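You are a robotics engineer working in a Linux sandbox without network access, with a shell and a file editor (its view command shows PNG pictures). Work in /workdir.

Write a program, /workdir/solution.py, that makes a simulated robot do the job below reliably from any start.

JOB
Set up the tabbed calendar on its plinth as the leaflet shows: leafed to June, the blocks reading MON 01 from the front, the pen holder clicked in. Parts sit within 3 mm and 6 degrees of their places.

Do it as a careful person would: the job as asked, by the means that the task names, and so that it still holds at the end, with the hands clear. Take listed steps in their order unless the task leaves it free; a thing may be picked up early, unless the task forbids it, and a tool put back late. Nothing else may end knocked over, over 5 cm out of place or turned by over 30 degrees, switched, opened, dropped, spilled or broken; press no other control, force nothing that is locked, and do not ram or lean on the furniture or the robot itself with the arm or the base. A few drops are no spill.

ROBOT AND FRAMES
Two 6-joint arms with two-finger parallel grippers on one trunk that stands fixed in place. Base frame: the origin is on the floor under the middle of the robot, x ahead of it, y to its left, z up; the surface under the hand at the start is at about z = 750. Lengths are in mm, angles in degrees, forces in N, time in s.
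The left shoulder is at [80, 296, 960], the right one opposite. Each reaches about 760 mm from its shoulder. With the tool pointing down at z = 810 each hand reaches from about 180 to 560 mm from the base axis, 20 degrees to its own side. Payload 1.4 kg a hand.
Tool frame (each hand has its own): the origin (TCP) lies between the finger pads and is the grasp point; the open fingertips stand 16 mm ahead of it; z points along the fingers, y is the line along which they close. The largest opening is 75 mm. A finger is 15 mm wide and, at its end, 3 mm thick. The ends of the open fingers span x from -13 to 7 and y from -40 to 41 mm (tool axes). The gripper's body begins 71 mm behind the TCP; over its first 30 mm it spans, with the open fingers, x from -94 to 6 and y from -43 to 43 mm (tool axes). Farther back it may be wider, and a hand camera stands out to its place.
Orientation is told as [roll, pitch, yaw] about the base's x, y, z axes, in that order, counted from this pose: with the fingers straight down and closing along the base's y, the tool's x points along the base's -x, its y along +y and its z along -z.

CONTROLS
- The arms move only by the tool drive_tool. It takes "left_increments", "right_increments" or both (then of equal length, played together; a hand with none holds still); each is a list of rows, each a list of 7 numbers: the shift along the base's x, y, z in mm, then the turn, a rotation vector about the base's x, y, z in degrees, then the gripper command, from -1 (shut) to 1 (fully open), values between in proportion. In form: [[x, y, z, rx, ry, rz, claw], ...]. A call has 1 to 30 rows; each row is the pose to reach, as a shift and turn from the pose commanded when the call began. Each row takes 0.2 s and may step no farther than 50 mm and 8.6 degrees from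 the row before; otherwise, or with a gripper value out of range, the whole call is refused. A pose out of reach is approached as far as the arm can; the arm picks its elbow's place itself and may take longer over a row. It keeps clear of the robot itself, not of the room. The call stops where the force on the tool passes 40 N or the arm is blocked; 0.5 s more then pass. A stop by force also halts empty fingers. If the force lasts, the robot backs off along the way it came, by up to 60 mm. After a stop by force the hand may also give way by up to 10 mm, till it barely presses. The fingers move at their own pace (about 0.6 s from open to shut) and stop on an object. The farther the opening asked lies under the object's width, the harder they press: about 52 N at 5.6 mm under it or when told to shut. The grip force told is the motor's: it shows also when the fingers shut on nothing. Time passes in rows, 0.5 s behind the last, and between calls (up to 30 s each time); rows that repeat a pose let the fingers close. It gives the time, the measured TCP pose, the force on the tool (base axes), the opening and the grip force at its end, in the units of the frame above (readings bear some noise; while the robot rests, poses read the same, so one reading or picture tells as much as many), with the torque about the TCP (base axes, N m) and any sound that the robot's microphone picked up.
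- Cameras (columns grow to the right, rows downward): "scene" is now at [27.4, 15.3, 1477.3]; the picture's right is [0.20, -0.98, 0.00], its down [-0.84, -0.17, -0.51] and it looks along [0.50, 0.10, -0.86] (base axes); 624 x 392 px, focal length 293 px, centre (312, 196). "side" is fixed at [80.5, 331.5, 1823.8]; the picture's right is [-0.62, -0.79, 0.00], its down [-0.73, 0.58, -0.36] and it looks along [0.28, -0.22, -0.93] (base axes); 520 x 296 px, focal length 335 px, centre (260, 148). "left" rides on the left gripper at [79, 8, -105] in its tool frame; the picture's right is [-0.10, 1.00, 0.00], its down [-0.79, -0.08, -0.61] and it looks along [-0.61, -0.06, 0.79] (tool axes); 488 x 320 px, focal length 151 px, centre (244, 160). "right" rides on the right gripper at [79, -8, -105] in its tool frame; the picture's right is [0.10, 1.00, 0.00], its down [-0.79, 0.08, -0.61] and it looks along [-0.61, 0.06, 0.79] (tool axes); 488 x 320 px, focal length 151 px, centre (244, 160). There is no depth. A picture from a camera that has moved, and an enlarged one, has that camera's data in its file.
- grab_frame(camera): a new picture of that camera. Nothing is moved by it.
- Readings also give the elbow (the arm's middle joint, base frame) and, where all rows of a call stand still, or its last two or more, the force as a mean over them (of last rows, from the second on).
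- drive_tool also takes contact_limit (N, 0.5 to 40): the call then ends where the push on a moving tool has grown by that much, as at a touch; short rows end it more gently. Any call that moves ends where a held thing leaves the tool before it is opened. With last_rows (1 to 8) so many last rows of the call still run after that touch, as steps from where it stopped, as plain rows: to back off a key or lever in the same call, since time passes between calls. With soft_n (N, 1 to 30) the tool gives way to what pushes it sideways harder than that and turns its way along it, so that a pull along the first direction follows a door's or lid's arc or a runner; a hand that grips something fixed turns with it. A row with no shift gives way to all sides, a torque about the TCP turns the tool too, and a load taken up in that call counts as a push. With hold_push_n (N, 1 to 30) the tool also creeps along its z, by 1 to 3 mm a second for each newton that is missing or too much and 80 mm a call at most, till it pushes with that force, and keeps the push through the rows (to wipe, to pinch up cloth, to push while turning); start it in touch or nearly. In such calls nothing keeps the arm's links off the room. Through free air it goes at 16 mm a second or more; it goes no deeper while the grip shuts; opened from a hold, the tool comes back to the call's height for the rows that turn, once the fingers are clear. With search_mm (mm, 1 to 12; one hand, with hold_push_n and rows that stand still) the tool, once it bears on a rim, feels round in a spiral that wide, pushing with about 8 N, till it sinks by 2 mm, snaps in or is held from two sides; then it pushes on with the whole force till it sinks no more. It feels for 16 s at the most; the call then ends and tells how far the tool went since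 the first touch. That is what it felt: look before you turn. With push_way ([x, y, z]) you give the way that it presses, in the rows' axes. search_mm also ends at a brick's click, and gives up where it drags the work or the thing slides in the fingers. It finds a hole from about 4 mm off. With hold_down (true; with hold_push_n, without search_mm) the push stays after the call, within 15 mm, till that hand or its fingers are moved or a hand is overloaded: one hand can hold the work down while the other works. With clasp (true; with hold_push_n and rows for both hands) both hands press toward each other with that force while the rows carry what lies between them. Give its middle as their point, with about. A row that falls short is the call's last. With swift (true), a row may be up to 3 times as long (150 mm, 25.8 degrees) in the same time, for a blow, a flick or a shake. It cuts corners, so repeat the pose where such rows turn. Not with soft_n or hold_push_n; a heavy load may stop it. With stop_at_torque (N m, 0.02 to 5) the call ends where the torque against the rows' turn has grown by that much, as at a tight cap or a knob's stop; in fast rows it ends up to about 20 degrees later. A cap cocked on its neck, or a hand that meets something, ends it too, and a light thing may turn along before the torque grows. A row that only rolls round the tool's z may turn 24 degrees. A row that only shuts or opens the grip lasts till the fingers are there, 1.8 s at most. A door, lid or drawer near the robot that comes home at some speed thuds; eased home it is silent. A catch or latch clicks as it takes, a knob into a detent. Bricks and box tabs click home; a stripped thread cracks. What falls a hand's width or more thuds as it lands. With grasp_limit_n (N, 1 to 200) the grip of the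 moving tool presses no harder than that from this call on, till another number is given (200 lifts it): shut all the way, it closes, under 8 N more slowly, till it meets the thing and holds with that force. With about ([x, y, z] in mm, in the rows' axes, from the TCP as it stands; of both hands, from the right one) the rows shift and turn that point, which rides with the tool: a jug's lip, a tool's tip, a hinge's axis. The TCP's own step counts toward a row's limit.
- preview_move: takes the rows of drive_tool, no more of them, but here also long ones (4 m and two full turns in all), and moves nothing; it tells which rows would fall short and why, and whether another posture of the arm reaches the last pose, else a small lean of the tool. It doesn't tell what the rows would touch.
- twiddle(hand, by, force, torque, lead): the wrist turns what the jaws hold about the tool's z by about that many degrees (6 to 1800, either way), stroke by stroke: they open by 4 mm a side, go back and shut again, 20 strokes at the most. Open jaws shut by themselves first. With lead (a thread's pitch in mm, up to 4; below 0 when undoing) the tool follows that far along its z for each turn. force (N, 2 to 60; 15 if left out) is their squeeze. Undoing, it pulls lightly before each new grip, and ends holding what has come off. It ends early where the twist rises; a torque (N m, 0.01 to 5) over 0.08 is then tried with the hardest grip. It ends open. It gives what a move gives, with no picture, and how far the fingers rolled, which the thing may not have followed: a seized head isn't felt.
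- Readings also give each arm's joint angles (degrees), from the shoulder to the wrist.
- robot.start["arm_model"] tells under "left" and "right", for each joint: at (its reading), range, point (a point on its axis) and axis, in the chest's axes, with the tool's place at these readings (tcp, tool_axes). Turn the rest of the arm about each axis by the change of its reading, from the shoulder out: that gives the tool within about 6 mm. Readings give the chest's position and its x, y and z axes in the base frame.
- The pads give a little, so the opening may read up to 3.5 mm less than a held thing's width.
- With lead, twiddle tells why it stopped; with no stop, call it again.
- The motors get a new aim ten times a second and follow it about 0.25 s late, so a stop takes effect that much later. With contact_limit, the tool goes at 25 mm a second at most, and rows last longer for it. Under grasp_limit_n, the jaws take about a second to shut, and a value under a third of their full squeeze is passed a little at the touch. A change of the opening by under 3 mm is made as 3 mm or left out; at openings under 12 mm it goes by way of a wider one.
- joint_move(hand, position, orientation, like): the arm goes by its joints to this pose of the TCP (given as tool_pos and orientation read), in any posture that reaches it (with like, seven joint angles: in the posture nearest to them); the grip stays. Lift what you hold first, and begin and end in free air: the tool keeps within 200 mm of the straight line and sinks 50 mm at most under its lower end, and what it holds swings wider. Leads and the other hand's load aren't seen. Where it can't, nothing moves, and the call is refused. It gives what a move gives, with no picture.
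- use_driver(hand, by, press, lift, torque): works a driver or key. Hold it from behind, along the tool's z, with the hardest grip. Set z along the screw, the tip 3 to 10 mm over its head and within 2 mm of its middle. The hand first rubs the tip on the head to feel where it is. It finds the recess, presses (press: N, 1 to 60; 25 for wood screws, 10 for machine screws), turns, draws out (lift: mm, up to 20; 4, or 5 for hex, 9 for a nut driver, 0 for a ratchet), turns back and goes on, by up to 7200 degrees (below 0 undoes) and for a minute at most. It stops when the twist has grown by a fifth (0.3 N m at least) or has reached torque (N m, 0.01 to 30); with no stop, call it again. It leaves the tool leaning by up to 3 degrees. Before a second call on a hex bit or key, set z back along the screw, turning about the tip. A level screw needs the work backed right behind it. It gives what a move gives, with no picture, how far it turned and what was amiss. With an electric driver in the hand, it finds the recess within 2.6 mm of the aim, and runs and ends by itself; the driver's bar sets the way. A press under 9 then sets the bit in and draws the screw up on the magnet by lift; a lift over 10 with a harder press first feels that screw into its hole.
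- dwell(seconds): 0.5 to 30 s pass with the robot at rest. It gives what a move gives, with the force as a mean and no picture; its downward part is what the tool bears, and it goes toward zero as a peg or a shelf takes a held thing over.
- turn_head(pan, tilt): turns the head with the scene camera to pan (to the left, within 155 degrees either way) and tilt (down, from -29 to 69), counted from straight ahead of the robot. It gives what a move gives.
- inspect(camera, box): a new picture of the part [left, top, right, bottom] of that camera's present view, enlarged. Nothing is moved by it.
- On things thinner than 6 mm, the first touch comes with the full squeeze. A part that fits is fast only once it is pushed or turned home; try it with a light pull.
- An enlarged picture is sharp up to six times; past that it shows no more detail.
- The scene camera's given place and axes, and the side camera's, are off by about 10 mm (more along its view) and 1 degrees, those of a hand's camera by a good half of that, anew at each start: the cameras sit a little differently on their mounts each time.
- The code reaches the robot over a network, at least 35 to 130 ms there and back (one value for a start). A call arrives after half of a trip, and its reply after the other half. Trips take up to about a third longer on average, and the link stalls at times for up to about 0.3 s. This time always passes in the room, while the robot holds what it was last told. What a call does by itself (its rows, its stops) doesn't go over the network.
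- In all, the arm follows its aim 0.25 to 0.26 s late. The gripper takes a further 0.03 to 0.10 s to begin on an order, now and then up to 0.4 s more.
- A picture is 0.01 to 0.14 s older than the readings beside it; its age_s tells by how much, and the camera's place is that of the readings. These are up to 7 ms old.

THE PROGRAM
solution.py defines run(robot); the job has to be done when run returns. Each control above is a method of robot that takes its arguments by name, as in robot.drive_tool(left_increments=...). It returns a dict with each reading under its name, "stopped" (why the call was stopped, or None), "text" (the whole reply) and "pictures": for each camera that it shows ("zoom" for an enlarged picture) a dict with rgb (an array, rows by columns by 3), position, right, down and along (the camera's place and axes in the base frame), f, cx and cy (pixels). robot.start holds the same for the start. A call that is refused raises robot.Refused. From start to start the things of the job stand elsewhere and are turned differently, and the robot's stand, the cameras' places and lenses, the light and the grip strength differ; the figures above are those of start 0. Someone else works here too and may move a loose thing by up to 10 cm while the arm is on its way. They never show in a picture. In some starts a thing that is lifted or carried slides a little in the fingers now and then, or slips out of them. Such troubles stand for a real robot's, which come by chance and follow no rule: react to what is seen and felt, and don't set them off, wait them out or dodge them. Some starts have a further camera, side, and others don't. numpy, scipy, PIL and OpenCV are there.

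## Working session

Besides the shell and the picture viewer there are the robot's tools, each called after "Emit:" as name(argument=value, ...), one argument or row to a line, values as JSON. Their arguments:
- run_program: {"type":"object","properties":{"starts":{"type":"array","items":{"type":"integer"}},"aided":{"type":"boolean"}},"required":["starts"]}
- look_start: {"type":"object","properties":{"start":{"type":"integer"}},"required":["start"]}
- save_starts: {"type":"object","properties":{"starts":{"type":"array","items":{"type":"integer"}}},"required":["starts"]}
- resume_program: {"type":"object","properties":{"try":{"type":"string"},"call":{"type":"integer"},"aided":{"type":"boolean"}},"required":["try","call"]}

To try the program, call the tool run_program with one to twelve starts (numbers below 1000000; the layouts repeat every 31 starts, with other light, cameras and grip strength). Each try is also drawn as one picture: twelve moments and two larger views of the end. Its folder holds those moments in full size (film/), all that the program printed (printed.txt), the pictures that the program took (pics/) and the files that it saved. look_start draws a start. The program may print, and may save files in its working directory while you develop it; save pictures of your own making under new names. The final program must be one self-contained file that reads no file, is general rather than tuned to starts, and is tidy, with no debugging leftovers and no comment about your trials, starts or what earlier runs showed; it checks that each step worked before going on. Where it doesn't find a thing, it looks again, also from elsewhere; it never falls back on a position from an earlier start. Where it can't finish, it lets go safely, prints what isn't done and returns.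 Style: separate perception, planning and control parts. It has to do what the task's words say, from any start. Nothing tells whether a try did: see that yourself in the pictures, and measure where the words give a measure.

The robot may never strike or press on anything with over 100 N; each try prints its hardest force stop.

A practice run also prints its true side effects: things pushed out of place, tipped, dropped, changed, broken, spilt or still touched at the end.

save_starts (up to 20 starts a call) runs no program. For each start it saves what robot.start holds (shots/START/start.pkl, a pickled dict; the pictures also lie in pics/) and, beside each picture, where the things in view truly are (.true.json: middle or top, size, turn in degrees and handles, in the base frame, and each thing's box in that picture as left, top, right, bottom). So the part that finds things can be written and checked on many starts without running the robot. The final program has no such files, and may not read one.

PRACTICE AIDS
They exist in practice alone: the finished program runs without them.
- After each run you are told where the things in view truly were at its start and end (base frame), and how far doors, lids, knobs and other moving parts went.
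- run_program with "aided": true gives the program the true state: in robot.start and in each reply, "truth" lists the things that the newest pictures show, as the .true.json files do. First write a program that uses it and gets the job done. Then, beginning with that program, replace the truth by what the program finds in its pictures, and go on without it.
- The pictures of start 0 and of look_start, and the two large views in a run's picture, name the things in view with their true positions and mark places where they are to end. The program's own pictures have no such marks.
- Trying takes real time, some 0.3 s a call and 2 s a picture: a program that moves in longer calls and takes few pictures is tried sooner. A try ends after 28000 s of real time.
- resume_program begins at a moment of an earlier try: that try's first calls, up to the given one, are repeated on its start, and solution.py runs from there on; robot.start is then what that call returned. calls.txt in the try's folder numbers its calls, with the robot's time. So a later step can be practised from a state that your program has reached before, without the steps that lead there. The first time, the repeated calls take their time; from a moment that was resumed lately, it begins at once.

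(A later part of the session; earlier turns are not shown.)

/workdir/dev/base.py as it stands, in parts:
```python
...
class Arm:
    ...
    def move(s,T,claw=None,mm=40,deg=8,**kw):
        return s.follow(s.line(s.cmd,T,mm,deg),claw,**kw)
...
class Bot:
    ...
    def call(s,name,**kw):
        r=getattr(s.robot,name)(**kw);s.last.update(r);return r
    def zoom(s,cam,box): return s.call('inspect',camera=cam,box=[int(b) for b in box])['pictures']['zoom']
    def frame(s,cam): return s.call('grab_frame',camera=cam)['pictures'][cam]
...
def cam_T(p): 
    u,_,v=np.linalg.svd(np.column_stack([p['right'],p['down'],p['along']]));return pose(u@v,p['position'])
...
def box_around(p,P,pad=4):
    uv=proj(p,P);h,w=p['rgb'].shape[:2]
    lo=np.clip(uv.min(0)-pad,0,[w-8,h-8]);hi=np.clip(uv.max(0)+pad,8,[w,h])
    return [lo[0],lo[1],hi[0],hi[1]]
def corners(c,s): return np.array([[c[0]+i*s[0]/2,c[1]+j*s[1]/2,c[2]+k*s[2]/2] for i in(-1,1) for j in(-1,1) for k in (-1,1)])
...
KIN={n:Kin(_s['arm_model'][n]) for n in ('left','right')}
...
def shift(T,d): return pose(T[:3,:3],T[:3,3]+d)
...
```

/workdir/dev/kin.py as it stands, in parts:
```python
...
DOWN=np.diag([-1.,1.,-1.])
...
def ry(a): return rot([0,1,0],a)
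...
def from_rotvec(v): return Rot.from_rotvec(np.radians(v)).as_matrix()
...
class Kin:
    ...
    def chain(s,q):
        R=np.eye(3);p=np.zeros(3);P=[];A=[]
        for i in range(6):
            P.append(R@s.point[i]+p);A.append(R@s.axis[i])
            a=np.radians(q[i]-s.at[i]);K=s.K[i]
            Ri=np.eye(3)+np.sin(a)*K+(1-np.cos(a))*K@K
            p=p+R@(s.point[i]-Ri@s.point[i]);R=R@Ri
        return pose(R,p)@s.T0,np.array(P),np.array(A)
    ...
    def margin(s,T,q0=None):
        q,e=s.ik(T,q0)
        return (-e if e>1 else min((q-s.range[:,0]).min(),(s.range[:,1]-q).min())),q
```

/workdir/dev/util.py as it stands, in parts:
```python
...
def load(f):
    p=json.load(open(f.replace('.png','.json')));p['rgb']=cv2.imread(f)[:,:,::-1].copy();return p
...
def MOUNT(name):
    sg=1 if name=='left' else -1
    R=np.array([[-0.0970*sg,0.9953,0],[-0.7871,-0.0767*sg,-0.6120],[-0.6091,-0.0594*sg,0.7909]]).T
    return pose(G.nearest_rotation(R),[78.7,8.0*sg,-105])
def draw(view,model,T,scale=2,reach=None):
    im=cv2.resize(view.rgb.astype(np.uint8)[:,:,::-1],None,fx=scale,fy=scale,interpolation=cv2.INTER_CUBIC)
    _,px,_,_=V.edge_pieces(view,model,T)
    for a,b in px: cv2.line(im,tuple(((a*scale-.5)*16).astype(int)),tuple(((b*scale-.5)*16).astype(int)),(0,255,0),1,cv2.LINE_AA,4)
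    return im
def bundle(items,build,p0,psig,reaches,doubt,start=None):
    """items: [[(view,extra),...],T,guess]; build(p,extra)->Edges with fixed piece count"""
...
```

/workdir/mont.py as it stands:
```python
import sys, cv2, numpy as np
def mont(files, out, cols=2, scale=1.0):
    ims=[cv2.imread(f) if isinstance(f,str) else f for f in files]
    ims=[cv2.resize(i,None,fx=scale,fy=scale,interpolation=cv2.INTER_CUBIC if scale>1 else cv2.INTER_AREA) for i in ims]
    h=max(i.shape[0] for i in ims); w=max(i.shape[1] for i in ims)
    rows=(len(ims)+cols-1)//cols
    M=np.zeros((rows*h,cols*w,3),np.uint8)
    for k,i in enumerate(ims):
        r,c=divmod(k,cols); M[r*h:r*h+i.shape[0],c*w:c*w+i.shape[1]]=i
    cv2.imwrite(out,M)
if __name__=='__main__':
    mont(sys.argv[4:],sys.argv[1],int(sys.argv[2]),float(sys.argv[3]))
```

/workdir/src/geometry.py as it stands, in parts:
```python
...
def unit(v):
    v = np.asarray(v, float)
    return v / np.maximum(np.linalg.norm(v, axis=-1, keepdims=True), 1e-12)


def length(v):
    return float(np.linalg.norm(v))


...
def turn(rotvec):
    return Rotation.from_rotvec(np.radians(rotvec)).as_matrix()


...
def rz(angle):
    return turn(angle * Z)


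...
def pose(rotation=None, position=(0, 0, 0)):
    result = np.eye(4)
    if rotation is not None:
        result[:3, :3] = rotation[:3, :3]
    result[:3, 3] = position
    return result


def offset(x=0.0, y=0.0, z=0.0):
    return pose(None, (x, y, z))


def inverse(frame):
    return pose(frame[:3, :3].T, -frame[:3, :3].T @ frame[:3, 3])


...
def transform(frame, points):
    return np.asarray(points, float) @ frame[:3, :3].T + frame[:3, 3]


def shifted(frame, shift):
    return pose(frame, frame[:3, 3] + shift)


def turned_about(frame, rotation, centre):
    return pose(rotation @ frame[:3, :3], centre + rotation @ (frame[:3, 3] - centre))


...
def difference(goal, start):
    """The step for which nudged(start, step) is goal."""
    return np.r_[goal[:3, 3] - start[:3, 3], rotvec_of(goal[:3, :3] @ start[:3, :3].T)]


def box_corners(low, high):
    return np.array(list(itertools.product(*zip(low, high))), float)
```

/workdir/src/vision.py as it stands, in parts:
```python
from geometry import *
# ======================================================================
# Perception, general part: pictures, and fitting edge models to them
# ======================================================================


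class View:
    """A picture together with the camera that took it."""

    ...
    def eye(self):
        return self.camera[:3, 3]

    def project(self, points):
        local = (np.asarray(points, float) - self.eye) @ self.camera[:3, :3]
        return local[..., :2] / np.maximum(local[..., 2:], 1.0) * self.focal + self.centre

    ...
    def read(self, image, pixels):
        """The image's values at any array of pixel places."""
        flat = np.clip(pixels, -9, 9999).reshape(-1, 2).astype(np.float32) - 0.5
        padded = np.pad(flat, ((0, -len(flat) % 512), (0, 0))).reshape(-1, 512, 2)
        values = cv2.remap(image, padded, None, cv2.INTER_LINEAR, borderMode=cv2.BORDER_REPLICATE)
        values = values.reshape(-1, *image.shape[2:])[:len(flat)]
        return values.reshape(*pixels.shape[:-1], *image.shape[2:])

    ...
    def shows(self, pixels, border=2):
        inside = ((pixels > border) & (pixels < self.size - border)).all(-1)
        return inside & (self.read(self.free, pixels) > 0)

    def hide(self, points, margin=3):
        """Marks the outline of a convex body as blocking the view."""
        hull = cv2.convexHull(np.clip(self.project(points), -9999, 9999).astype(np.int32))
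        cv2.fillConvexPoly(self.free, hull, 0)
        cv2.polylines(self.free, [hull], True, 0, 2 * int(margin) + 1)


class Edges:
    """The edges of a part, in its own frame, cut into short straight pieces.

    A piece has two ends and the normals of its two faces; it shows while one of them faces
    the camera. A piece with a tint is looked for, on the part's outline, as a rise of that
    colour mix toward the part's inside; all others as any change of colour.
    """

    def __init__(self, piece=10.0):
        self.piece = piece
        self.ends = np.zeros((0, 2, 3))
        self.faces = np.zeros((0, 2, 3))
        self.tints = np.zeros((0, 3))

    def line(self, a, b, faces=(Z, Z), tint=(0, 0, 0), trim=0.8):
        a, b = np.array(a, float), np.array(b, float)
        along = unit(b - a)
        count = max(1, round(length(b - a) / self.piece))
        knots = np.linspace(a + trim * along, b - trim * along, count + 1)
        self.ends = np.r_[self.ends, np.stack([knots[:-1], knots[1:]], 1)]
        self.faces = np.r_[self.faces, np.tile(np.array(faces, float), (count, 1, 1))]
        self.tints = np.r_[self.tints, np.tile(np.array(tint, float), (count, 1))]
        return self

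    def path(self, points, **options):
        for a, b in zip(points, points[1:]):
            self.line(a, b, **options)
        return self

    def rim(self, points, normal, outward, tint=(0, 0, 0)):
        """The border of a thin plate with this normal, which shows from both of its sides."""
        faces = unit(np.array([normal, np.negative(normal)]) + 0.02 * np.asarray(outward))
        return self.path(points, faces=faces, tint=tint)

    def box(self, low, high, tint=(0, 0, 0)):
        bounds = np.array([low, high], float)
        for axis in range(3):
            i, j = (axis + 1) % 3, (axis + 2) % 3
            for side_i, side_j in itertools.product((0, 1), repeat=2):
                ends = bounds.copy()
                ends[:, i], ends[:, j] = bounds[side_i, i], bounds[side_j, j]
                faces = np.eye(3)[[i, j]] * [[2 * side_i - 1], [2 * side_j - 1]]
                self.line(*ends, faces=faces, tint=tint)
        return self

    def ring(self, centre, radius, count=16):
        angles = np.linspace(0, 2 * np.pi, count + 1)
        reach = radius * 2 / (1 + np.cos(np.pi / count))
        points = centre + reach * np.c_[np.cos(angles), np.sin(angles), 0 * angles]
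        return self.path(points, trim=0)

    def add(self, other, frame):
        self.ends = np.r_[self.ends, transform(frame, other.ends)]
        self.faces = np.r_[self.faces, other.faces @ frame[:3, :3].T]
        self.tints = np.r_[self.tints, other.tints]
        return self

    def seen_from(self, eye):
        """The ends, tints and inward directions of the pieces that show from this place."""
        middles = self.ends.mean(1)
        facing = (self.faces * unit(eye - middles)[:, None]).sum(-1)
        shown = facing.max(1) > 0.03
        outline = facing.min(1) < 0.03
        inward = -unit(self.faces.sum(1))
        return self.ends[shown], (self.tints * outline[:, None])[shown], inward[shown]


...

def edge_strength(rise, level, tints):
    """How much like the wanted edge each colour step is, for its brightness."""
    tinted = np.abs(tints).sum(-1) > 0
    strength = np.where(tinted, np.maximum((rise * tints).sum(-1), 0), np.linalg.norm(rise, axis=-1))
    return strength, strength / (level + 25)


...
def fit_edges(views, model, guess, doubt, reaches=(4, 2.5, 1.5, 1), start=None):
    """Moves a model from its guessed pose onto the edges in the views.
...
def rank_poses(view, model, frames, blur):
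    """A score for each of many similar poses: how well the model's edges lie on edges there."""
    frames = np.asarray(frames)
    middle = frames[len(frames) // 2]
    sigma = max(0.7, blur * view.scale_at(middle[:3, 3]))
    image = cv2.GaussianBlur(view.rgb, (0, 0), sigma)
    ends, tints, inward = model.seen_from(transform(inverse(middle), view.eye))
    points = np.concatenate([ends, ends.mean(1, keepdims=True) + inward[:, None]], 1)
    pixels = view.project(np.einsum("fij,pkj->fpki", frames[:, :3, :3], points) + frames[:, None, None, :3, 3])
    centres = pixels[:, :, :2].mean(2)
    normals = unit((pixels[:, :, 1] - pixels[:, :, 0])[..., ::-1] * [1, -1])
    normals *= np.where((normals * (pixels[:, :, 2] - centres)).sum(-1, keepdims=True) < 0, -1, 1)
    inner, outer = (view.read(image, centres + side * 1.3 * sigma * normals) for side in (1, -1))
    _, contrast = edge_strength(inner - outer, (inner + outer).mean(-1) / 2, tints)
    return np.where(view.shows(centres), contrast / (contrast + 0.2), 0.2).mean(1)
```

View /tmp/a.png

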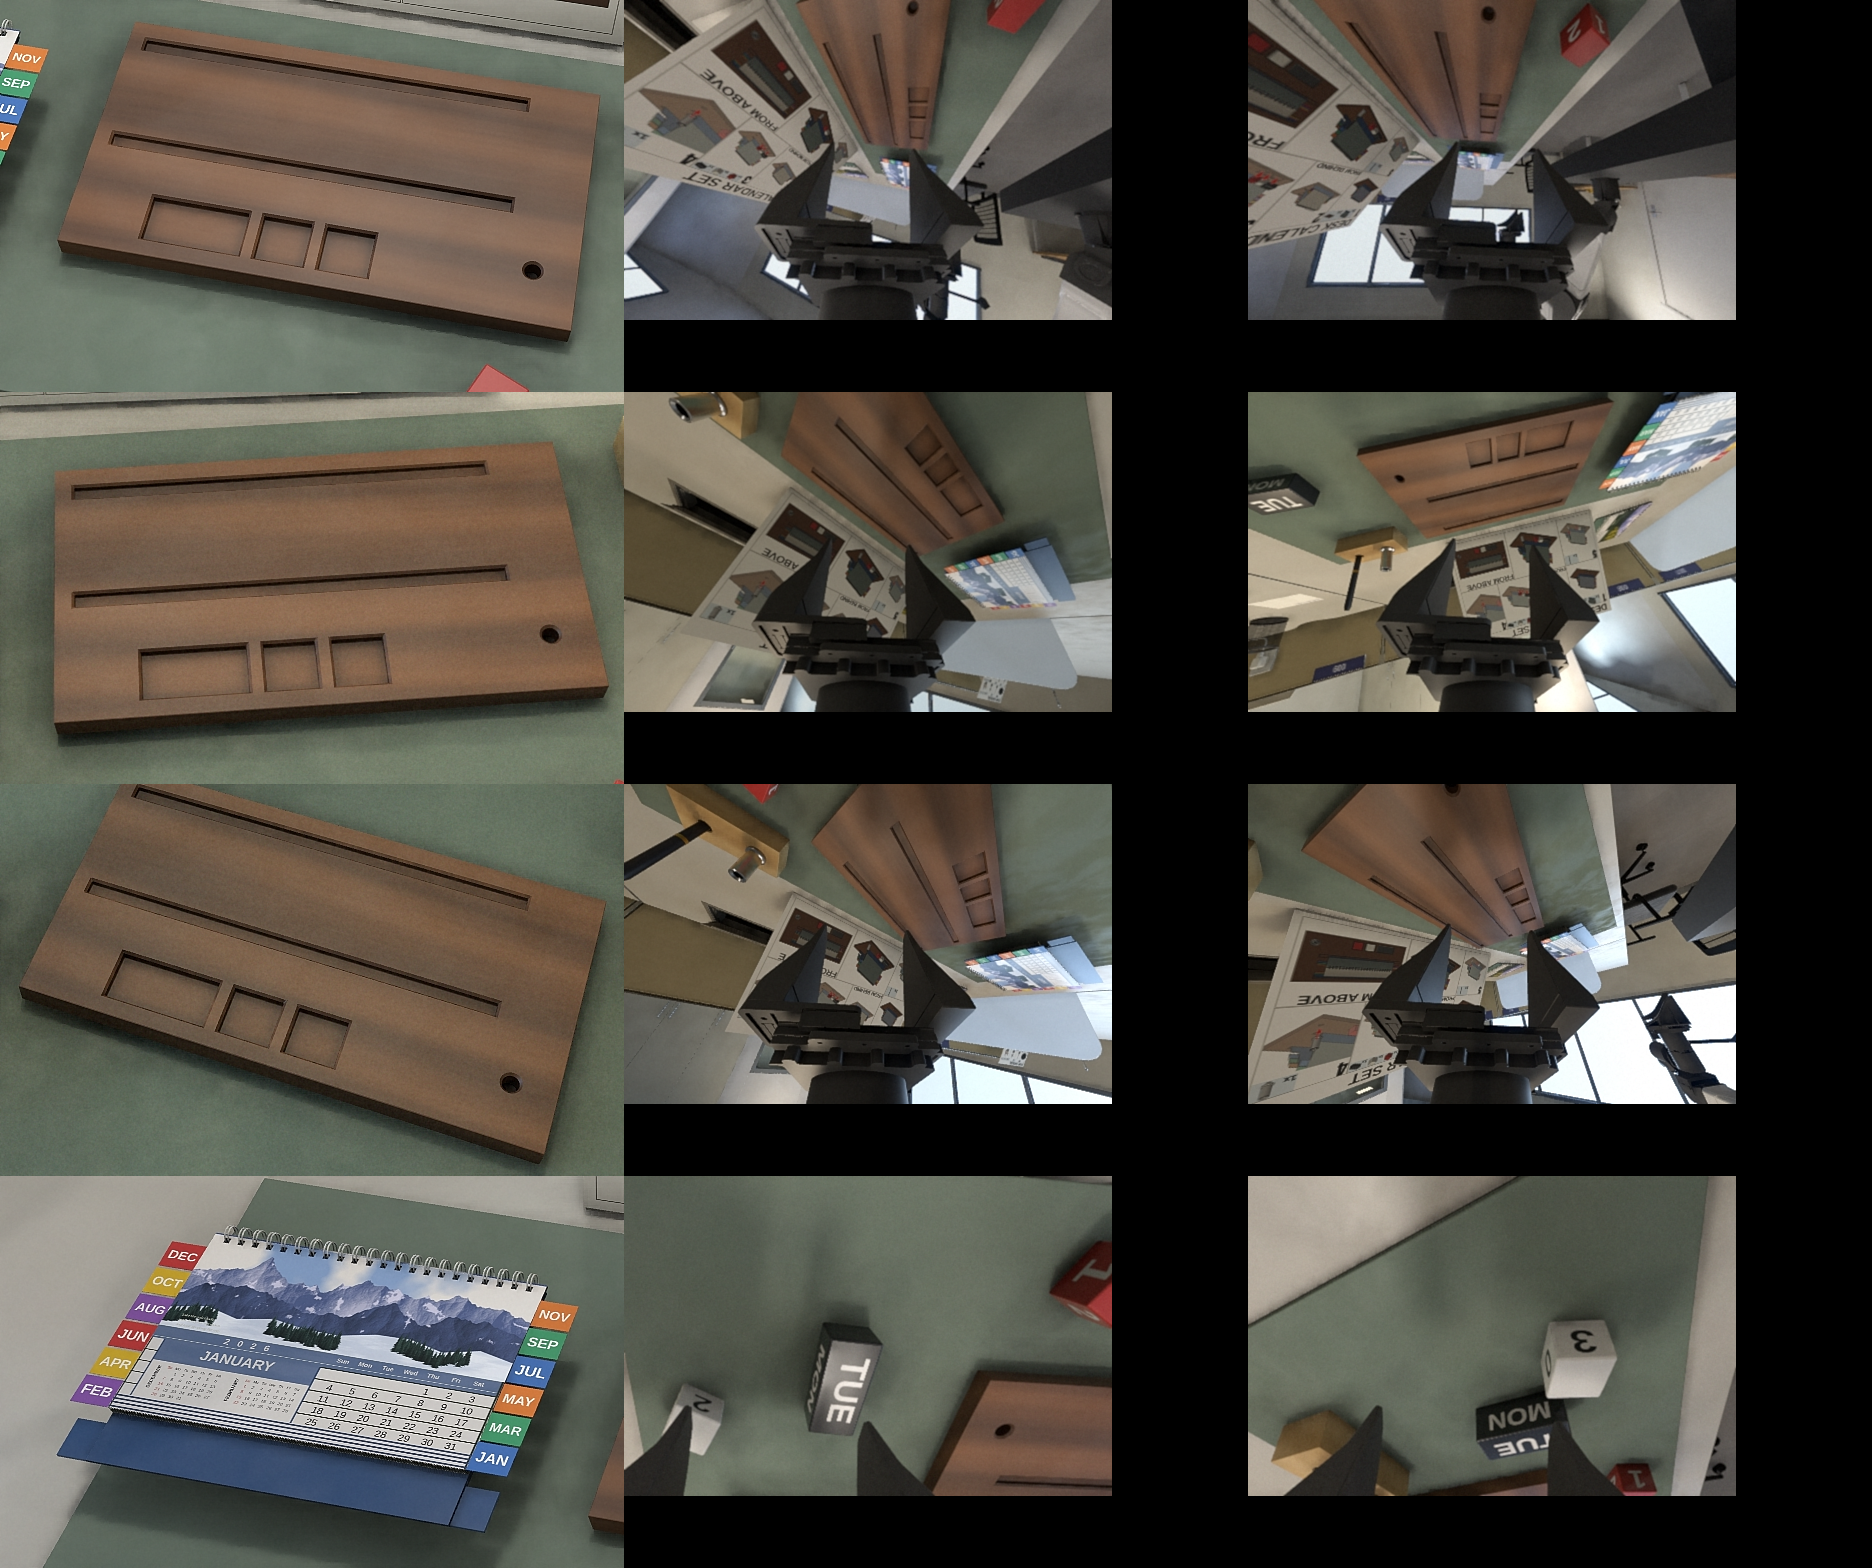

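```bash
cd /workdir; python3 - <<'E'
s=open('src/vision.py').read()
i=s.index('class Edges:');j=s.index('def edge_strength')
s=s[:i]+'''class Edges:
    """The edges of a part, in its own frame, cut into short straight pieces.

    A piece shows while the camera lies ahead of both of its two facings. It is looked for as
    a rise of its tint (a colour mix) in the direction of its side, or as any change of colour
    if its tint is PLAIN.
    """

    def __init__(self, piece=10.0):
        self.piece = piece
        self.table = np.zeros((0, 6, 3))

    @property
    def ends(self):
        return self.table[:, :2]

    def line(self, a, b, facings, side, tint, trim=0.8):
        a, b = np.array(a, float), np.array(b, float)
        along = unit(b - a)
        count = max(1, round(length(b - a) / self.piece + 0.01))
        knots = np.linspace(a + trim * along, b - trim * along, count + 1)
        rest = np.tile(np.array([*unit(facings), side, tint], float), (count, 1, 1))
        self.table = np.r_[self.table, np.concatenate([knots[:-1, None], knots[1:, None], rest], 1)]
        return self

    def rim(self, points, normal, inward, tint, trim=0.8):
        """The border of a flat face with this normal."""
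        for a, b in zip(points, points[1:]):
            self.line(a, b, (normal, normal), inward, tint, trim)
        return self

    def box(self, low, high, tint, crease=PLAIN):
        """A box, whose outline has this tint; crease is that of a side as against the top."""
        bounds = np.array([low, high], float)
        for axis in range(3):
            i, j = sorted({0, 1, 2} - {axis})
            for side_i, side_j in itertools.product((0, 1), repeat=2):
                ends = bounds.copy()
                ends[:, i], ends[:, j] = bounds[side_i, i], bounds[side_j, j]
                first, second = np.eye(3)[[i, j]] * [[2 * side_i - 1], [2 * side_j - 1]]
                self.line(*ends, (first, -second), -second, tint)
                self.line(*ends, (-first, second), -first, tint)
                self.line(*ends, (first, second), -second, crease if j == 2 else PLAIN)
        return self

    def ring(self, centre, radius, tint, count=16):
        angles = np.linspace(0, 2 * np.pi, count + 1)
        spokes = np.c_[np.cos(angles), np.sin(angles), 0 * angles]
        points = centre + spokes * radius * 2 / (1 + np.cos(np.pi / count))
        for a, b in zip(points, points[1:]):
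            self.line(a, b, (Z, Z), unit(centre - (a + b) / 2), tint, trim=0)
        return self

    def add(self, other, frame):
        table = other.table.copy()
        table[:, :5] = table[:, :5] @ frame[:3, :3].T
        table[:, :2] += frame[:3, 3]
        self.table = np.r_[self.table, table]
        return self

    def seen_from(self, eye):
        """The ends, sides and tints of the pieces that show from this place."""
        facing = (self.table[:, 2:4] * unit(eye - self.ends.mean(1))[:, None]).sum(-1)
        shown = self.table[facing.min(1) > 0.02]
        return shown[:, :2], shown[:, 4], shown[:, 5]


def edge_pieces(view, model, frame):
    """Where the model's visible pieces lie: ends in space and in the picture, normals, tints."""
    ends, sides, tints = model.seen_from(transform(inverse(frame), view.eye))
    ends, sides = transform(frame, ends), sides @ frame[:3, :3].T
    pixels = view.project(ends)
    along = pixels[:, 1] - pixels[:, 0]
    normals = unit(along[:, ::-1] * [1, -1])
    toward = view.project(ends.mean(1) + sides) - view.project(ends.mean(1))
    normals *= np.where((normals * toward).sum(-1) < 0, -1, 1)[:, None]
    keep = view.shows(pixels).all(1) & (np.linalg.norm(along, axis=-1) > 1.5)
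    return ends[keep], pixels[keep], normals[keep], tints[keep]


'''+s[j:]
s=s.replace('''# ======================================================================


class View:''','''# ======================================================================
PLAIN = np.zeros(3)
LIGHTER = np.ones(3) / np.sqrt(3)
DARKER = -LIGHTER


class View:''')
s=s.replace('''    ends, tints, inward = model.seen_from(transform(inverse(middle), view.eye))
    points = np.concatenate([ends, ends.mean(1, keepdims=True) + inward[:, None]], 1)''','''    ends, sides, tints = model.seen_from(transform(inverse(middle), view.eye))
    points = np.concatenate([ends, ends.mean(1, keepdims=True) + sides[:, None]], 1)''')
open('src/vision.py','w').write(s)
E
cat > dev/mdl0.py <<'E'
from util import *
from vision import *
EYE=np.array([78.7,0,-105])
def fingers(w):
    m=Edges(6);N=unit([0.6,0,-0.8])
    for s in (1,-1):
        inner=np.array([[-10.3,.76,13.8],[-18,.76,5.8],[-24.5,.76,-3.2],[-31.6,.76,-15.2],[-39.3,.76,-27.2],[-43,.76,-33.2]])
        outer=np.array([[4.4,2.54,14.8],[4.4,4.03,6.8],[4.3,5.88,-3.2],[4.6,7.48,-13.2],[4.9,11.54,-23.2],[4.8,15.77,-33.2],[4.7,20.05,-43.2]])
        for pts,inw in((inner,s*Y),(outer,-s*Y)): m.rim((pts+[0,w/2,0])*[1,s,1]-EYE,N,inw,DARKER,trim=0.3)
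    return m
def calib(pics,n):
    """pics: [(pic,w)] -> camera in tool"""
    T0=offset(*EYE);doubt=[5,4,5,.4,.4,.4];v=View(pics[0][0],MOUNT(n));m=fingers(pics[0][1])
    fr=[offset(*(EYE+MOUNT(n)[:3,:3]@[x,y,z])) for x in np.arange(-12,12.1,1.5) for y in np.arange(-12,12.1,1.5) for z in (-10,0,10)]
    sc=rank_poses(v,m,fr,1.5)
    f=fit_edges([View(p,MOUNT(n)) for p,w in pics if w==pics[0][1]],m,T0,doubt,(4,3,2,1.5,1,1),start=fr[sc.argmax()])
    return T0@inverse(f.frame)@MOUNT(n),f
def hide_hand(v,tool,w):
    for s in (1,-1):
        v.hide(transform(tool,np.array([[5,0,16],[-12,0,16],[5,4,16],[5,8,-13],[5,28,-60],[-60,0,-55],[5,0,-60],[-60,28,-60]])*[1,s,1]+[0,s*w/2,0]),2)
    v.hide(transform(tool,box_corners([-60,-50,-90],[14,50,-56])),2)
E
cat > /tmp/p.py <<'E'
from mdl0 import *
np.set_printoptions(precision=2)
WOOD=unit([1,-1,0])
def recess(m,x0,x1,y0,y1,ch,depth):
    c=np.array([[x0,y0,0],[x1,y0,0],[x1,y1,0],[x0,y1,0]],float);ns=[Y,-X,-Y,X]
    for k in range(4):
        a,b,n=c[k],c[(k+1)%4],ns[k];across=(y1-y0) if k%2==0 else (x1-x0);d=unit(b-a)
        cnt=max(1,round(length(b-a)/15+0.17));m.piece=length(b-a)/cnt
        m.line(a,b,(Z,n),n-Z,DARKER,1.5)
        m.line(a,b,(Z,-n),n,DARKER,1.5)
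        m.line(a+ch*n-depth*Z,b+ch*n-depth*Z,(n-0.15*Z,(across-ch)*Z-depth*n),Z,DARKER,2.5)
def build(p,e):
    m=Edges(15).box([-162.5,-90,-18],[162.5,90,0],WOOD,DARKER)
    gx0,gx1,b0,b1,f0,f1,y0,y1,a0,a1,c0,c1,d0,d1,hx,hy,hr,ch,gd,pd=p
    recess(m,gx0,gx1,b0,b1,ch,gd);recess(m,gx0,gx1,f0,f1,ch,gd)
    for u,v in((a0,a1),(c0,c1),(d0,d1)): recess(m,u,v,y0,y1,ch,pd)
    m.piece=100;m.ring(np.array([hx,hy,0]),hr,DARKER,10)
    return m
p0=np.array([-151.8,117.2,66.5,77.7,-13.6,-2.7,-79.6,-45.5,-112.5,-46,-39.7,-5,1.3,35.9,134.3,-53.6,6.7,1.0,5,5])
items=[];meta=[]
for s in (0,4,15):
    log=pickle.load(open(f'/workdir/runs/009_start{s}/log.pkl','rb'))
    t=[t for t in log[0]['last']['truth'] if t['name']=='calendar plinth'][0]
    P=pose(rz(t['yaw']+90),np.array(t['centre'])+[0,0,9])@pose(rz(-90))
    cams={}
    for e in log:
        n=e['arm']
        if s==4 and n=='left': continue
        if e['tag']=='finger' and n not in cams:
            if s==15 and n=='left': cams[n],f=calib([(pickle.load(open(f'/workdir/shots/{s}/start.pkl','rb'))['pictures'][n],75)],n)
            else: cams[n],f=calib([(e['pic'],75)],n)
            print(s,n,G.difference(cams[n],MOUNT(n)),f.support,f.count)
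        if e['tag']=='plinth': v=View(e['pic'],cam_T(e['pic']))
        elif e['tag']=='view':
            tool=cam_T(e['pic'])@inverse(MOUNT(n));v=View(e['pic'],tool@cams[n]);hide_hand(v,tool,75)
        else: continue
        m=build(p0,0);best=None
        for _ in range(1):
            fr=[turned_about(shifted(P,[0,0,0]),turn(v.camera[:3,:3]@[a,b,c]),v.eye) for a in np.arange(-7,7.1,1) for b in np.arange(-7,7.1,1) for c in (-4,-2,0,2,4)]
            sc=rank_poses(v,m,fr,3)
            for k in np.argsort(-sc)[:4]:
                f=fit_edges([v],m,P,[20,20,20,5,5,5],(8,6,4,3,2,1.5,1),start=fr[k])
                if best is None or f.count>best.count: best=f
        print(s,n,round(best.support,2),best.count,difference(best.frame,P))
        if best.support>0.4: items.append([[(v,0)],best.frame,P]);meta.append((s,e))
psig=np.r_[[1.5]*17,1,2,2]
p,sd=bundle(items,build,p0,psig,[2,1.5,1.5,1,1,1,1],[20,20,20,5,5,5])
print(p,sd,sep='\n')
pickle.dump([(s,e['arm'],e['last'],e['cmd'],it[1],it[2],it[0][0][0].camera,cam_T(e['pic'])) for it,(s,e) in zip(items,meta)],open('/tmp/pl.pkl','wb'))
mont([draw(items[k][0][0][0],build(p,0),items[k][1],1.5) for k in (0,3,15,20)],'/tmp/a.png',2,1)
E
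time ./py /tmp/p.py
```

```text
0 None 0.57 140 [ 28.66 -34.7  -29.93  -0.37  -2.42   0.24]
0 left [-3.05  0.88  0.98  0.11 -0.45  0.07] 0.975 39
0 left 0.83 186 [ 1.13  5.05 -2.29  1.63  0.17  2.23]
0 left 0.85 115 [-2.43  2.9  -0.54  1.1  -0.11  1.48]
0 left 0.86 120 [-0.36  5.54  0.15  1.02  0.72  2.39]
0 left 0.79 158 [ 7.99  3.86 -3.22  0.49 -0.42  2.72]
0 left 0.89 161 [ 0.9  -1.63 -1.44  0.63 -0.32  2.25]
0 left 0.75 130 [ 4.17  0.07 -0.05 -0.18 -0.2   2.44]
0 left 0.82 146 [ 3.12 -1.91  0.79 -0.56 -0.43  2.38]
0 left 0.85 202 [12.72  0.09  2.37 -0.14 -2.03  2.66]
0 left 0.83 180 [-0.18 -0.83  1.24 -0.28 -0.    2.75]
0 left 0.76 139 [ 5.01  8.6  -1.78  1.62 -0.53  2.17]
0 left 0.83 189 [ 8.31  4.41 -1.89  1.08 -0.41  2.64]
0 left 0.83 156 [ 8.43 -1.5   1.43  0.59 -2.27  2.36]
0 right [ 2.   -4.53 -3.46  0.48 -0.11 -0.19] 0.975 39
0 right 0.83 141 [ 6.57  5.13  7.65 -0.03 -1.59  0.8 ]
0 right 0.68 132 [ 8.6  -0.81  6.74 -0.45 -1.05  0.12]
0 right 0.79 185 [ 8.05 -1.36  2.32 -0.8  -1.63  0.65]
0 right 0.79 188 [ 6.26  4.24  6.67 -0.38 -2.02  0.63]
0 right 0.81 156 [ 7.75 -0.04  4.47 -1.09 -1.7   0.14]
0 right 0.83 174 [ 6.16  5.29  5.65 -0.17 -2.27  0.61]
0 right 0.8 184 [ 2.22  2.03  1.97 -0.59 -1.1   1.79]
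0 right 0.91 204 [ 6.68  2.79  9.71 -0.71 -1.5   0.51]
0 right 0.77 164 [ 5.45  5.43  7.94 -0.64 -0.62  1.06]
0 right 0.86 154 [ 3.88  4.78  6.21 -0.7  -1.03  1.02]
0 right 0.74 182 [ 5.35  0.32  1.86 -0.45 -1.31  1.22]
0 right 0.83 161 [ 4.65  4.07  7.25 -0.22 -1.73  0.87]
4 None 0.83 210 [-1.64 -8.79  2.03 -0.02  0.14 -0.25]
4 right [ 6.39 -2.07 -3.96  0.19  0.24 -0.17] 1.0 40
4 right 0.68 159 [ 3.74  2.65  4.27  0.63 -0.4  -0.63]
4 right 0.83 172 [ 3.83  3.68  4.27  1.06 -0.48 -0.45]
4 right 0.82 164 [ 3.64  2.97  3.3   0.88 -0.12 -0.65]
4 right 0.82 216 [ 2.53  5.43  5.12  0.71 -0.66 -0.37]
4 right 0.82 186 [ 2.95  2.88  4.16  1.17 -0.32 -0.4 ]
4 right 0.85 224 [ 3.36  2.05  4.73  0.55 -0.46 -0.62]
4 right 0.84 152 [-1.44  7.11  3.8   1.17 -0.27 -0.14]
4 right 0.84 179 [ 0.85  7.01  4.39  1.45 -0.59 -0.17]
4 right 0.75 147 [-1.25  3.34  3.44  0.54 -0.63 -0.72]
4 right 0.67 139 [ 3.43  5.48  3.05  0.47 -0.69 -0.36]
4 right 0.82 208 [ 5.73  0.33  4.03  0.73 -0.69 -0.6 ]
4 right 0.86 161 [ 1.36  6.24  3.88  1.02 -0.91 -0.23]
15 None 0.73 183 [ 8.89 -2.68 13.6   0.08 -0.11 -0.18]
15 left [ 6.68 -1.25 -0.1  -0.64  0.03  0.4 ] 0.9963471194448044 39
15 left 0.74 172 [ 8.57 -6.15  1.56 -0.52 -2.94  0.55]
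15 left 0.86 201 [10.52 -8.11  7.13 -0.8  -2.56  1.57]
15 left 0.87 217 [11.39 -9.32  8.64 -1.09 -2.65  1.56]
15 left 0.79 186 [  6.1  -11.43   7.23  -1.16  -2.82   1.34]
15 left 0.8 189 [12.43 -9.36 11.86 -1.03 -2.85  1.2 ]
15 left 0.8 179 [10.34 -9.02  7.57 -1.44 -2.32  1.58]
15 left 0.83 184 [  5.94 -10.75  12.84  -1.9   -2.21   1.86]
15 left 0.8 192 [ 8.96 -7.52  5.78 -0.48 -2.47  1.4 ]
15 left 0.82 155 [ 8.57 -3.39  0.21 -0.42 -2.33  0.45]
15 left 0.79 180 [  6.63 -11.74   5.84  -0.38  -2.47   0.91]
15 left 0.8 188 [12.22 -7.87  7.61 -1.14 -2.8   1.68]
15 left 0.85 201 [11.58 -6.46  5.28 -0.75 -2.42  1.55]
15 right [ 0.31  1.58 -2.31  0.   -0.37 -0.05] 0.975 39
15 right 0.76 173 [ 1.29 -1.85  4.03  0.14  0.41 -3.9 ]
15 right 0.85 153 [ 9.52  3.54  4.36  0.91 -1.09 -3.93]
15 right 0.83 181 [ 8.64 -1.73  1.   -0.15 -0.71 -3.99]
15 right 0.83 166 [-2.19  1.38  5.01  1.46 -0.27 -3.81]
15 right 0.85 199 [ 2.74  0.98  5.    2.2   0.75 -3.7 ]
15 right 0.84 167 [ 1.64 -1.04  1.72  0.35  1.52 -3.47]
15 right 0.79 179 [-0.13 -0.23  4.67  0.54 -0.04 -3.85]
15 right 0.81 171 [12.76 -0.85  5.32  0.6  -1.5  -3.42]
15 right 0.78 174 [ 5.02 -2.27  4.06 -0.19 -0.68 -3.44]
15 right 0.93 182 [ 0.68  7.05  3.1   1.39 -1.67 -3.32]
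15 right 0.93 149 [ 1.32 -4.38  5.94  0.27 -0.68 -3.68]
15 right 0.84 144 [10.54  0.7   2.82  0.07 -1.88 -3.54]
median resid 0.171
[-151.96  116.62   66.4    77.71  -14.12   -2.18  -79.55  -45.28 -112.34  -46.96  -39.43   -5.98    1.56   35.13  134.08  -53.39    5.51    2.3     4.8     4.62]
[0.09 0.08 0.06 0.05 0.04 0.03 0.04 0.04 0.09 0.11 0.09 0.11 0.09 0.1  0.08 0.07 0.04 0.05 0.09 0.12]
real	0m27.464s
user	0m26.325s
sys	0m1.416s
```

View /tmp/a.png

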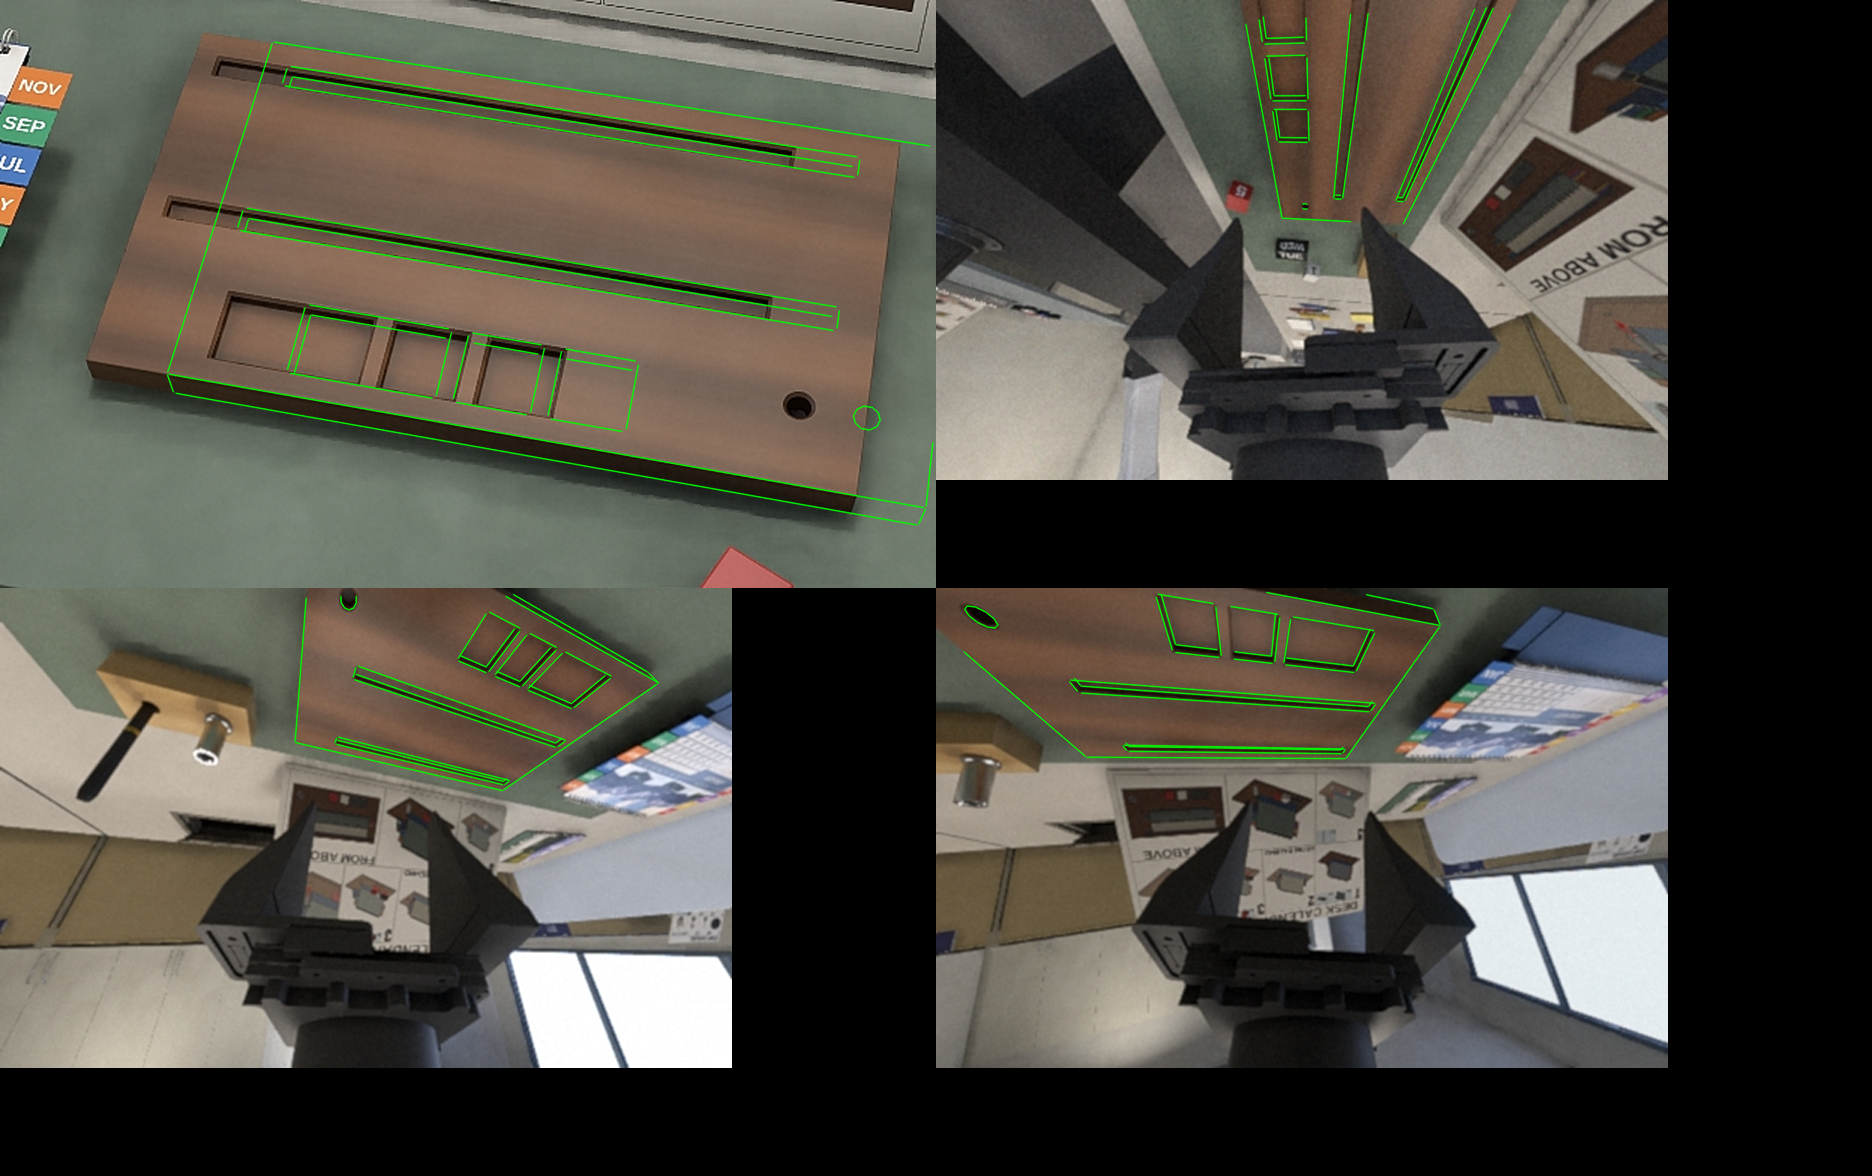

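```bash
cd /workdir; cat > /tmp/k.py <<'E'
from mdl0 import *
np.set_printoptions(precision=2)
D=pickle.load(open('/tmp/pl.pkl','rb'))
for s in (0,4,15):
  for n in ('left','right'):
    d=[e for e in D if e[0]==s and e[1]==n]
    if not d: continue
    k=KIN[n]
    obs=[]
    for _,_,last,cmd,F,P,C,C0 in d:
        read=C0@inverse(MOUNT(n));true=P@inverse(F)@read
        q,e=k.ik(read,np.array(last[n+'_joint angles'])[Kin.J]);qc,_=k.ik(cmd,q);_,Pj,A=k.chain(q)
        J=np.vstack([np.radians(np.cross(A,read[:3,3]-Pj)).T,A.T])
        obs.append((difference(true,read),J,q,qc,read,np.array(last[n+'_joint angles'])[Kin.J]))
    W=np.array([1,1,1,4,4,4])
    E=np.array([o[0] for o in obs])
    print(s,n,'raw mean',E.mean(0),'sd',E.std(0))
    def design(o,mode):
        J=o[1];cols=[J]
        if mode>=1: cols.append(np.r_[np.eye(3),np.zeros((3,3))])
        if mode>=2: cols.append(J*np.tanh((o[3]-o[2])/0.1))
        return np.hstack(cols)
    for mode in (0,1,2):
        A=np.vstack([design(o,mode)*W[:,None] for o in obs]);b=np.concatenate([o[0]*W for o in obs])
        reg=np.diag(([0.2]*6+[0.2]*3+[1]*6)[:A.shape[1]])
        x=np.linalg.lstsq(np.vstack([A,reg]),np.r_[b,np.zeros(len(reg))],rcond=None)[0]
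        r=(b-A@x).reshape(-1,6)/W
        print('   mode',mode,x,'res',r.std(0))
    print('   q-qc',np.array([o[2]-o[3] for o in obs]).mean(0),np.array([o[2]-o[3] for o in obs]).std(0),'ik-vs-read',np.array([o[2]-o[5] for o in obs]).mean(0),np.array([o[2]-o[5] for o in obs]).std(0))
E
./py /tmp/k.py
```

```text
0 left raw mean [-1.51  1.47  0.02 -0.74  0.51 -2.47] sd [1.94 1.84 1.1  0.7  0.73 0.28]
   mode 0 [-0.43 -0.15  0.26  0.21 -1.34 -2.89] res [1.12 1.95 0.67 0.14 0.24 0.14]
   mode 1 [-0.57 -1.24  1.15  0.42 -1.34 -3.02  3.53 -2.52 -3.59] res [0.91 1.81 0.68 0.14 0.24 0.14]
   mode 2 [-0.46 -0.72  0.31  0.78 -1.32 -2.97  1.59 -1.35 -3.63 -0.15 -0.01  0.04 -0.09 -0.12 -0.03] res [0.96 1.28 0.61 0.13 0.23 0.12]
   q-qc [-0.08  0.09  0.62 -0.41 -0.06 -0.03] [0.26 0.76 0.79 0.5  0.4  0.3 ] ik-vs-read [-0.01  0.01  0.29 -0.27 -0.03 -0.13] [0.07 0.09 0.15 0.06 0.05 0.12]
0 right raw mean [-3.53 -3.3  -5.29  0.56  1.39 -0.8 ] sd [1.08 1.96 1.88 0.27 0.25 0.43]
   mode 0 [-0.42 -0.46  1.72 -0.55 -1.12  1.  ] res [1.5  1.36 1.14 0.17 0.18 0.22]
   mode 1 [-0.26 -0.36  0.39  0.63 -1.06  1.14  0.23 -1.61 -5.26] res [1.1  1.48 1.17 0.15 0.17 0.23]
   mode 2 [-0.3  -0.13  0.1   0.67 -1.08  1.13 -0.53 -2.07 -4.81 -0.12  0.01  0.04 -0.01 -0.16  0.05] res [0.78 1.22 1.11 0.12 0.21 0.13]
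   q-qc [ 0.04  0.12 -0.3   0.39 -0.06  0.15] [0.26 0.77 0.69 0.53 0.5  0.42] ik-vs-read [ 0.06  0.03 -0.36  0.32 -0.    0.04] [0.08 0.17 0.31 0.12 0.04 0.06]
4 right raw mean [-1.08 -2.37 -3.34 -0.78  0.35  0.44] sd [1.28 1.73 0.78 0.18 0.24 0.19]
   mode 0 [-0.02  0.23  0.33  0.15  0.35 -0.59] res [1.28 1.66 0.64 0.2  0.21 0.22]
   mode 1 [ 0.24 -0.12  0.44  0.38  0.41 -0.34  2.14 -1.12 -1.81] res [1.27 1.58 0.66 0.17 0.23 0.22]
   mode 2 [ 0.39 -0.08  0.36  0.26  0.38 -0.3   2.56 -2.32 -1.75 -0.09 -0.01  0.02 -0.21 -0.09 -0.19] res [0.91 1.68 0.66 0.18 0.13 0.19]
   q-qc [ 0.18  0.4  -1.13  0.94  0.67  0.52] [0.24 1.04 0.96 0.82 0.48 0.47] ik-vs-read [ 0.08  0.1  -0.42  0.39  0.    0.09] [0.06 0.17 0.27 0.11 0.05 0.07]
15 left raw mean [-1.71  7.99 -4.83  0.75  2.5  -1.4 ] sd [1.29 2.13 2.68 0.36 0.24 0.45]
   mode 0 [-1.22  0.54 -0.26  1.87 -2.06 -1.91] res [1.19 2.29 1.28 0.24 0.28 0.23]
   mode 1 [-0.06 -0.85  1.98  1.2  -1.61 -0.89 11.1   2.12  1.01] res [1.   1.44 0.61 0.1  0.17 0.23]
   mode 2 [-0.13 -0.69  1.75  1.26 -1.64 -0.96 10.15  2.2   1.07 -0.15 -0.03 -0.04 -0.09 -0.16 -0.02] res [0.68 1.02 0.62 0.15 0.16 0.19]
   q-qc [-0.07  0.08  0.17 -0.15 -0.1  -0.3 ] [0.31 1.04 1.   0.67 0.43 0.42] ik-vs-read [-0.08  0.07  0.18 -0.23 -0.13 -0.03] [0.08 0.14 0.23 0.11 0.04 0.06]
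15 right raw mean [-2.17 -1.99 -3.84 -0.61  0.37  3.67] sd [1.95 1.21 1.39 0.72 0.97 0.19]
   mode 0 [-0.01  0.04  0.8  -0.4  -0.69 -3.83] res [1.   1.13 1.2  0.22 0.26 0.17]
   mode 1 [-0.72  0.12 -0.12  0.37 -0.82 -4.5  -3.99  3.8  -3.49] res [0.94 0.97 1.2  0.18 0.18 0.17]
   mode 2 [-0.86  0.23 -0.24  0.36 -0.83 -4.62 -4.93  4.28 -3.44 -0.03 -0.05 -0.11 -0.08 -0.05 -0.03] res [0.96 0.89 1.12 0.16 0.18 0.16]
   q-qc [ 0.13  0.25 -0.63  0.55 -0.02 -0.05] [0.31 0.84 0.72 0.57 0.4  0.44] ik-vs-read [ 0.06  0.25 -0.65  0.54 -0.01  0.  ] [0.07 0.19 0.29 0.11 0.04 0.07]
```

```bash
cd /workdir; cat > solution.py <<'E'
import sys,os; sys.path.insert(0,'/workdir/dev')
from base import *
import time
def run(robot):
    t0=time.time()
    b=Bot(robot);L,R=b.L,b.R
    log=[]
    def rec(tag,arm,p):
        log.append(dict(tag=tag,arm=arm and arm.name,pic=p,last={k:v for k,v in b.last.items() if k not in('pictures','arm_model')},cmd=arm and arm.cmd.copy(),cmds=(L.cmd.copy(),R.cmd.copy())))
    T={t['name']:np.array(t['centre']) for t in b.last['truth']}
    c=T['calendar plinth'];cc=T['tabbed calendar'];h=T['pen holder'];pn=T['desk pen']
    def view(A,Tp,tag,boxes):
        m,q=KIN[A.name].margin(Tp)
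        if m<3: print('skip',tag,m);return
        A.goto(Tp);p=b.frame(A.name);rec(tag+'_full',A,p)
        for P in boxes: rec(tag,A,b.zoom(A.name,box_around(p,P)))
    for A,sg in ((L,1),(R,-1)):
        A.goto(pose(DOWN,[300,sg*450,950]));rec('finger',A,b.zoom(A.name,[130,125,360,275]))
    rng=np.random.default_rng(1)
    # friction
    for base in ((pose(DOWN,[400,250,900]),pose(DOWN,[400,-350,960])),(pose(rz(-60)@ry(-25)@DOWN,[480,300,900]),pose(rz(90)@ry(-20)@DOWN,[420,-50,900]))):
        L.goto(base[0]);R.goto(base[1]);rec('fr0',None,None)
        for i in range(22):
            d=[rng.normal(size=6)*[1,1,1,.2,.2,.2] for _ in range(2)];sc=rng.choice([1,2,4,8])
            if i%2: d=prev
            prev=d
            rows=[[list(map(float,x*sc))+[1.0]] for x in d]
            b.call('drive_tool',left_increments=rows[0],right_increments=rows[1])
            for A,x in zip((L,R),d): A.cmd=pose(from_rotvec(x[3:]*sc)@A.cmd[:3,:3],A.cmd[:3,3]+x[:3]*sc)
            rec('fr',None,None)
            if i%7==3: b.call('dwell',seconds=2);rec('frd',None,None)
    R.goto(pose(DOWN,[300,-450,1000]))
    for yaw,pit,d in ((0,0,[0,0,110]),(-50,-10,[0,0,110]),(40,0,[-20,20,120]),(0,-40,[-60,0,90]),(-30,-60,[-110,90,60]),(25,-55,[-110,-50,70])):
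        view(L,pose(rz(yaw)@ry(pit)@DOWN,cc+d),'cal',[corners(cc,[190,280,10])])
    L.goto(pose(DOWN,[300,450,1000]))
    hole=c+[-53.4,-134,9];pk=c+[-62,22,9]
    for yaw,pit,d in ((0,0,[0,0,40]),(70,-10,[0,0,40])):
        view(R,pose(rz(yaw)@ry(pit)@DOWN,hole+d),'hole',[corners(hole,[25,25,0])])
        view(R,pose(rz(yaw)@ry(pit)@DOWN,pk+d),'pocket',[corners(pk,[45,45,0]),corners(c+[-8,22,9],[30,40,0])])
    R.move(shift(R.cmd,[0,0,150]))
    for yaw,pit,d in ((0,-10,[-20,0,125]),(-25,-35,[-70,20,70]),(20,-50,[-90,-20,40])):
        view(R,pose(rz(yaw)@ry(pit)@DOWN,h+d),'holder',[corners(h,[40,40,66]),corners(pn,[25,25,150]),corners((h+pn)/2*[1,1,0]+[0,0,790],[70,130,80])])
    pickle.dump(log,open('log.pkl','wb'));print(time.time()-t0)
E
```

```text
(no output)
```

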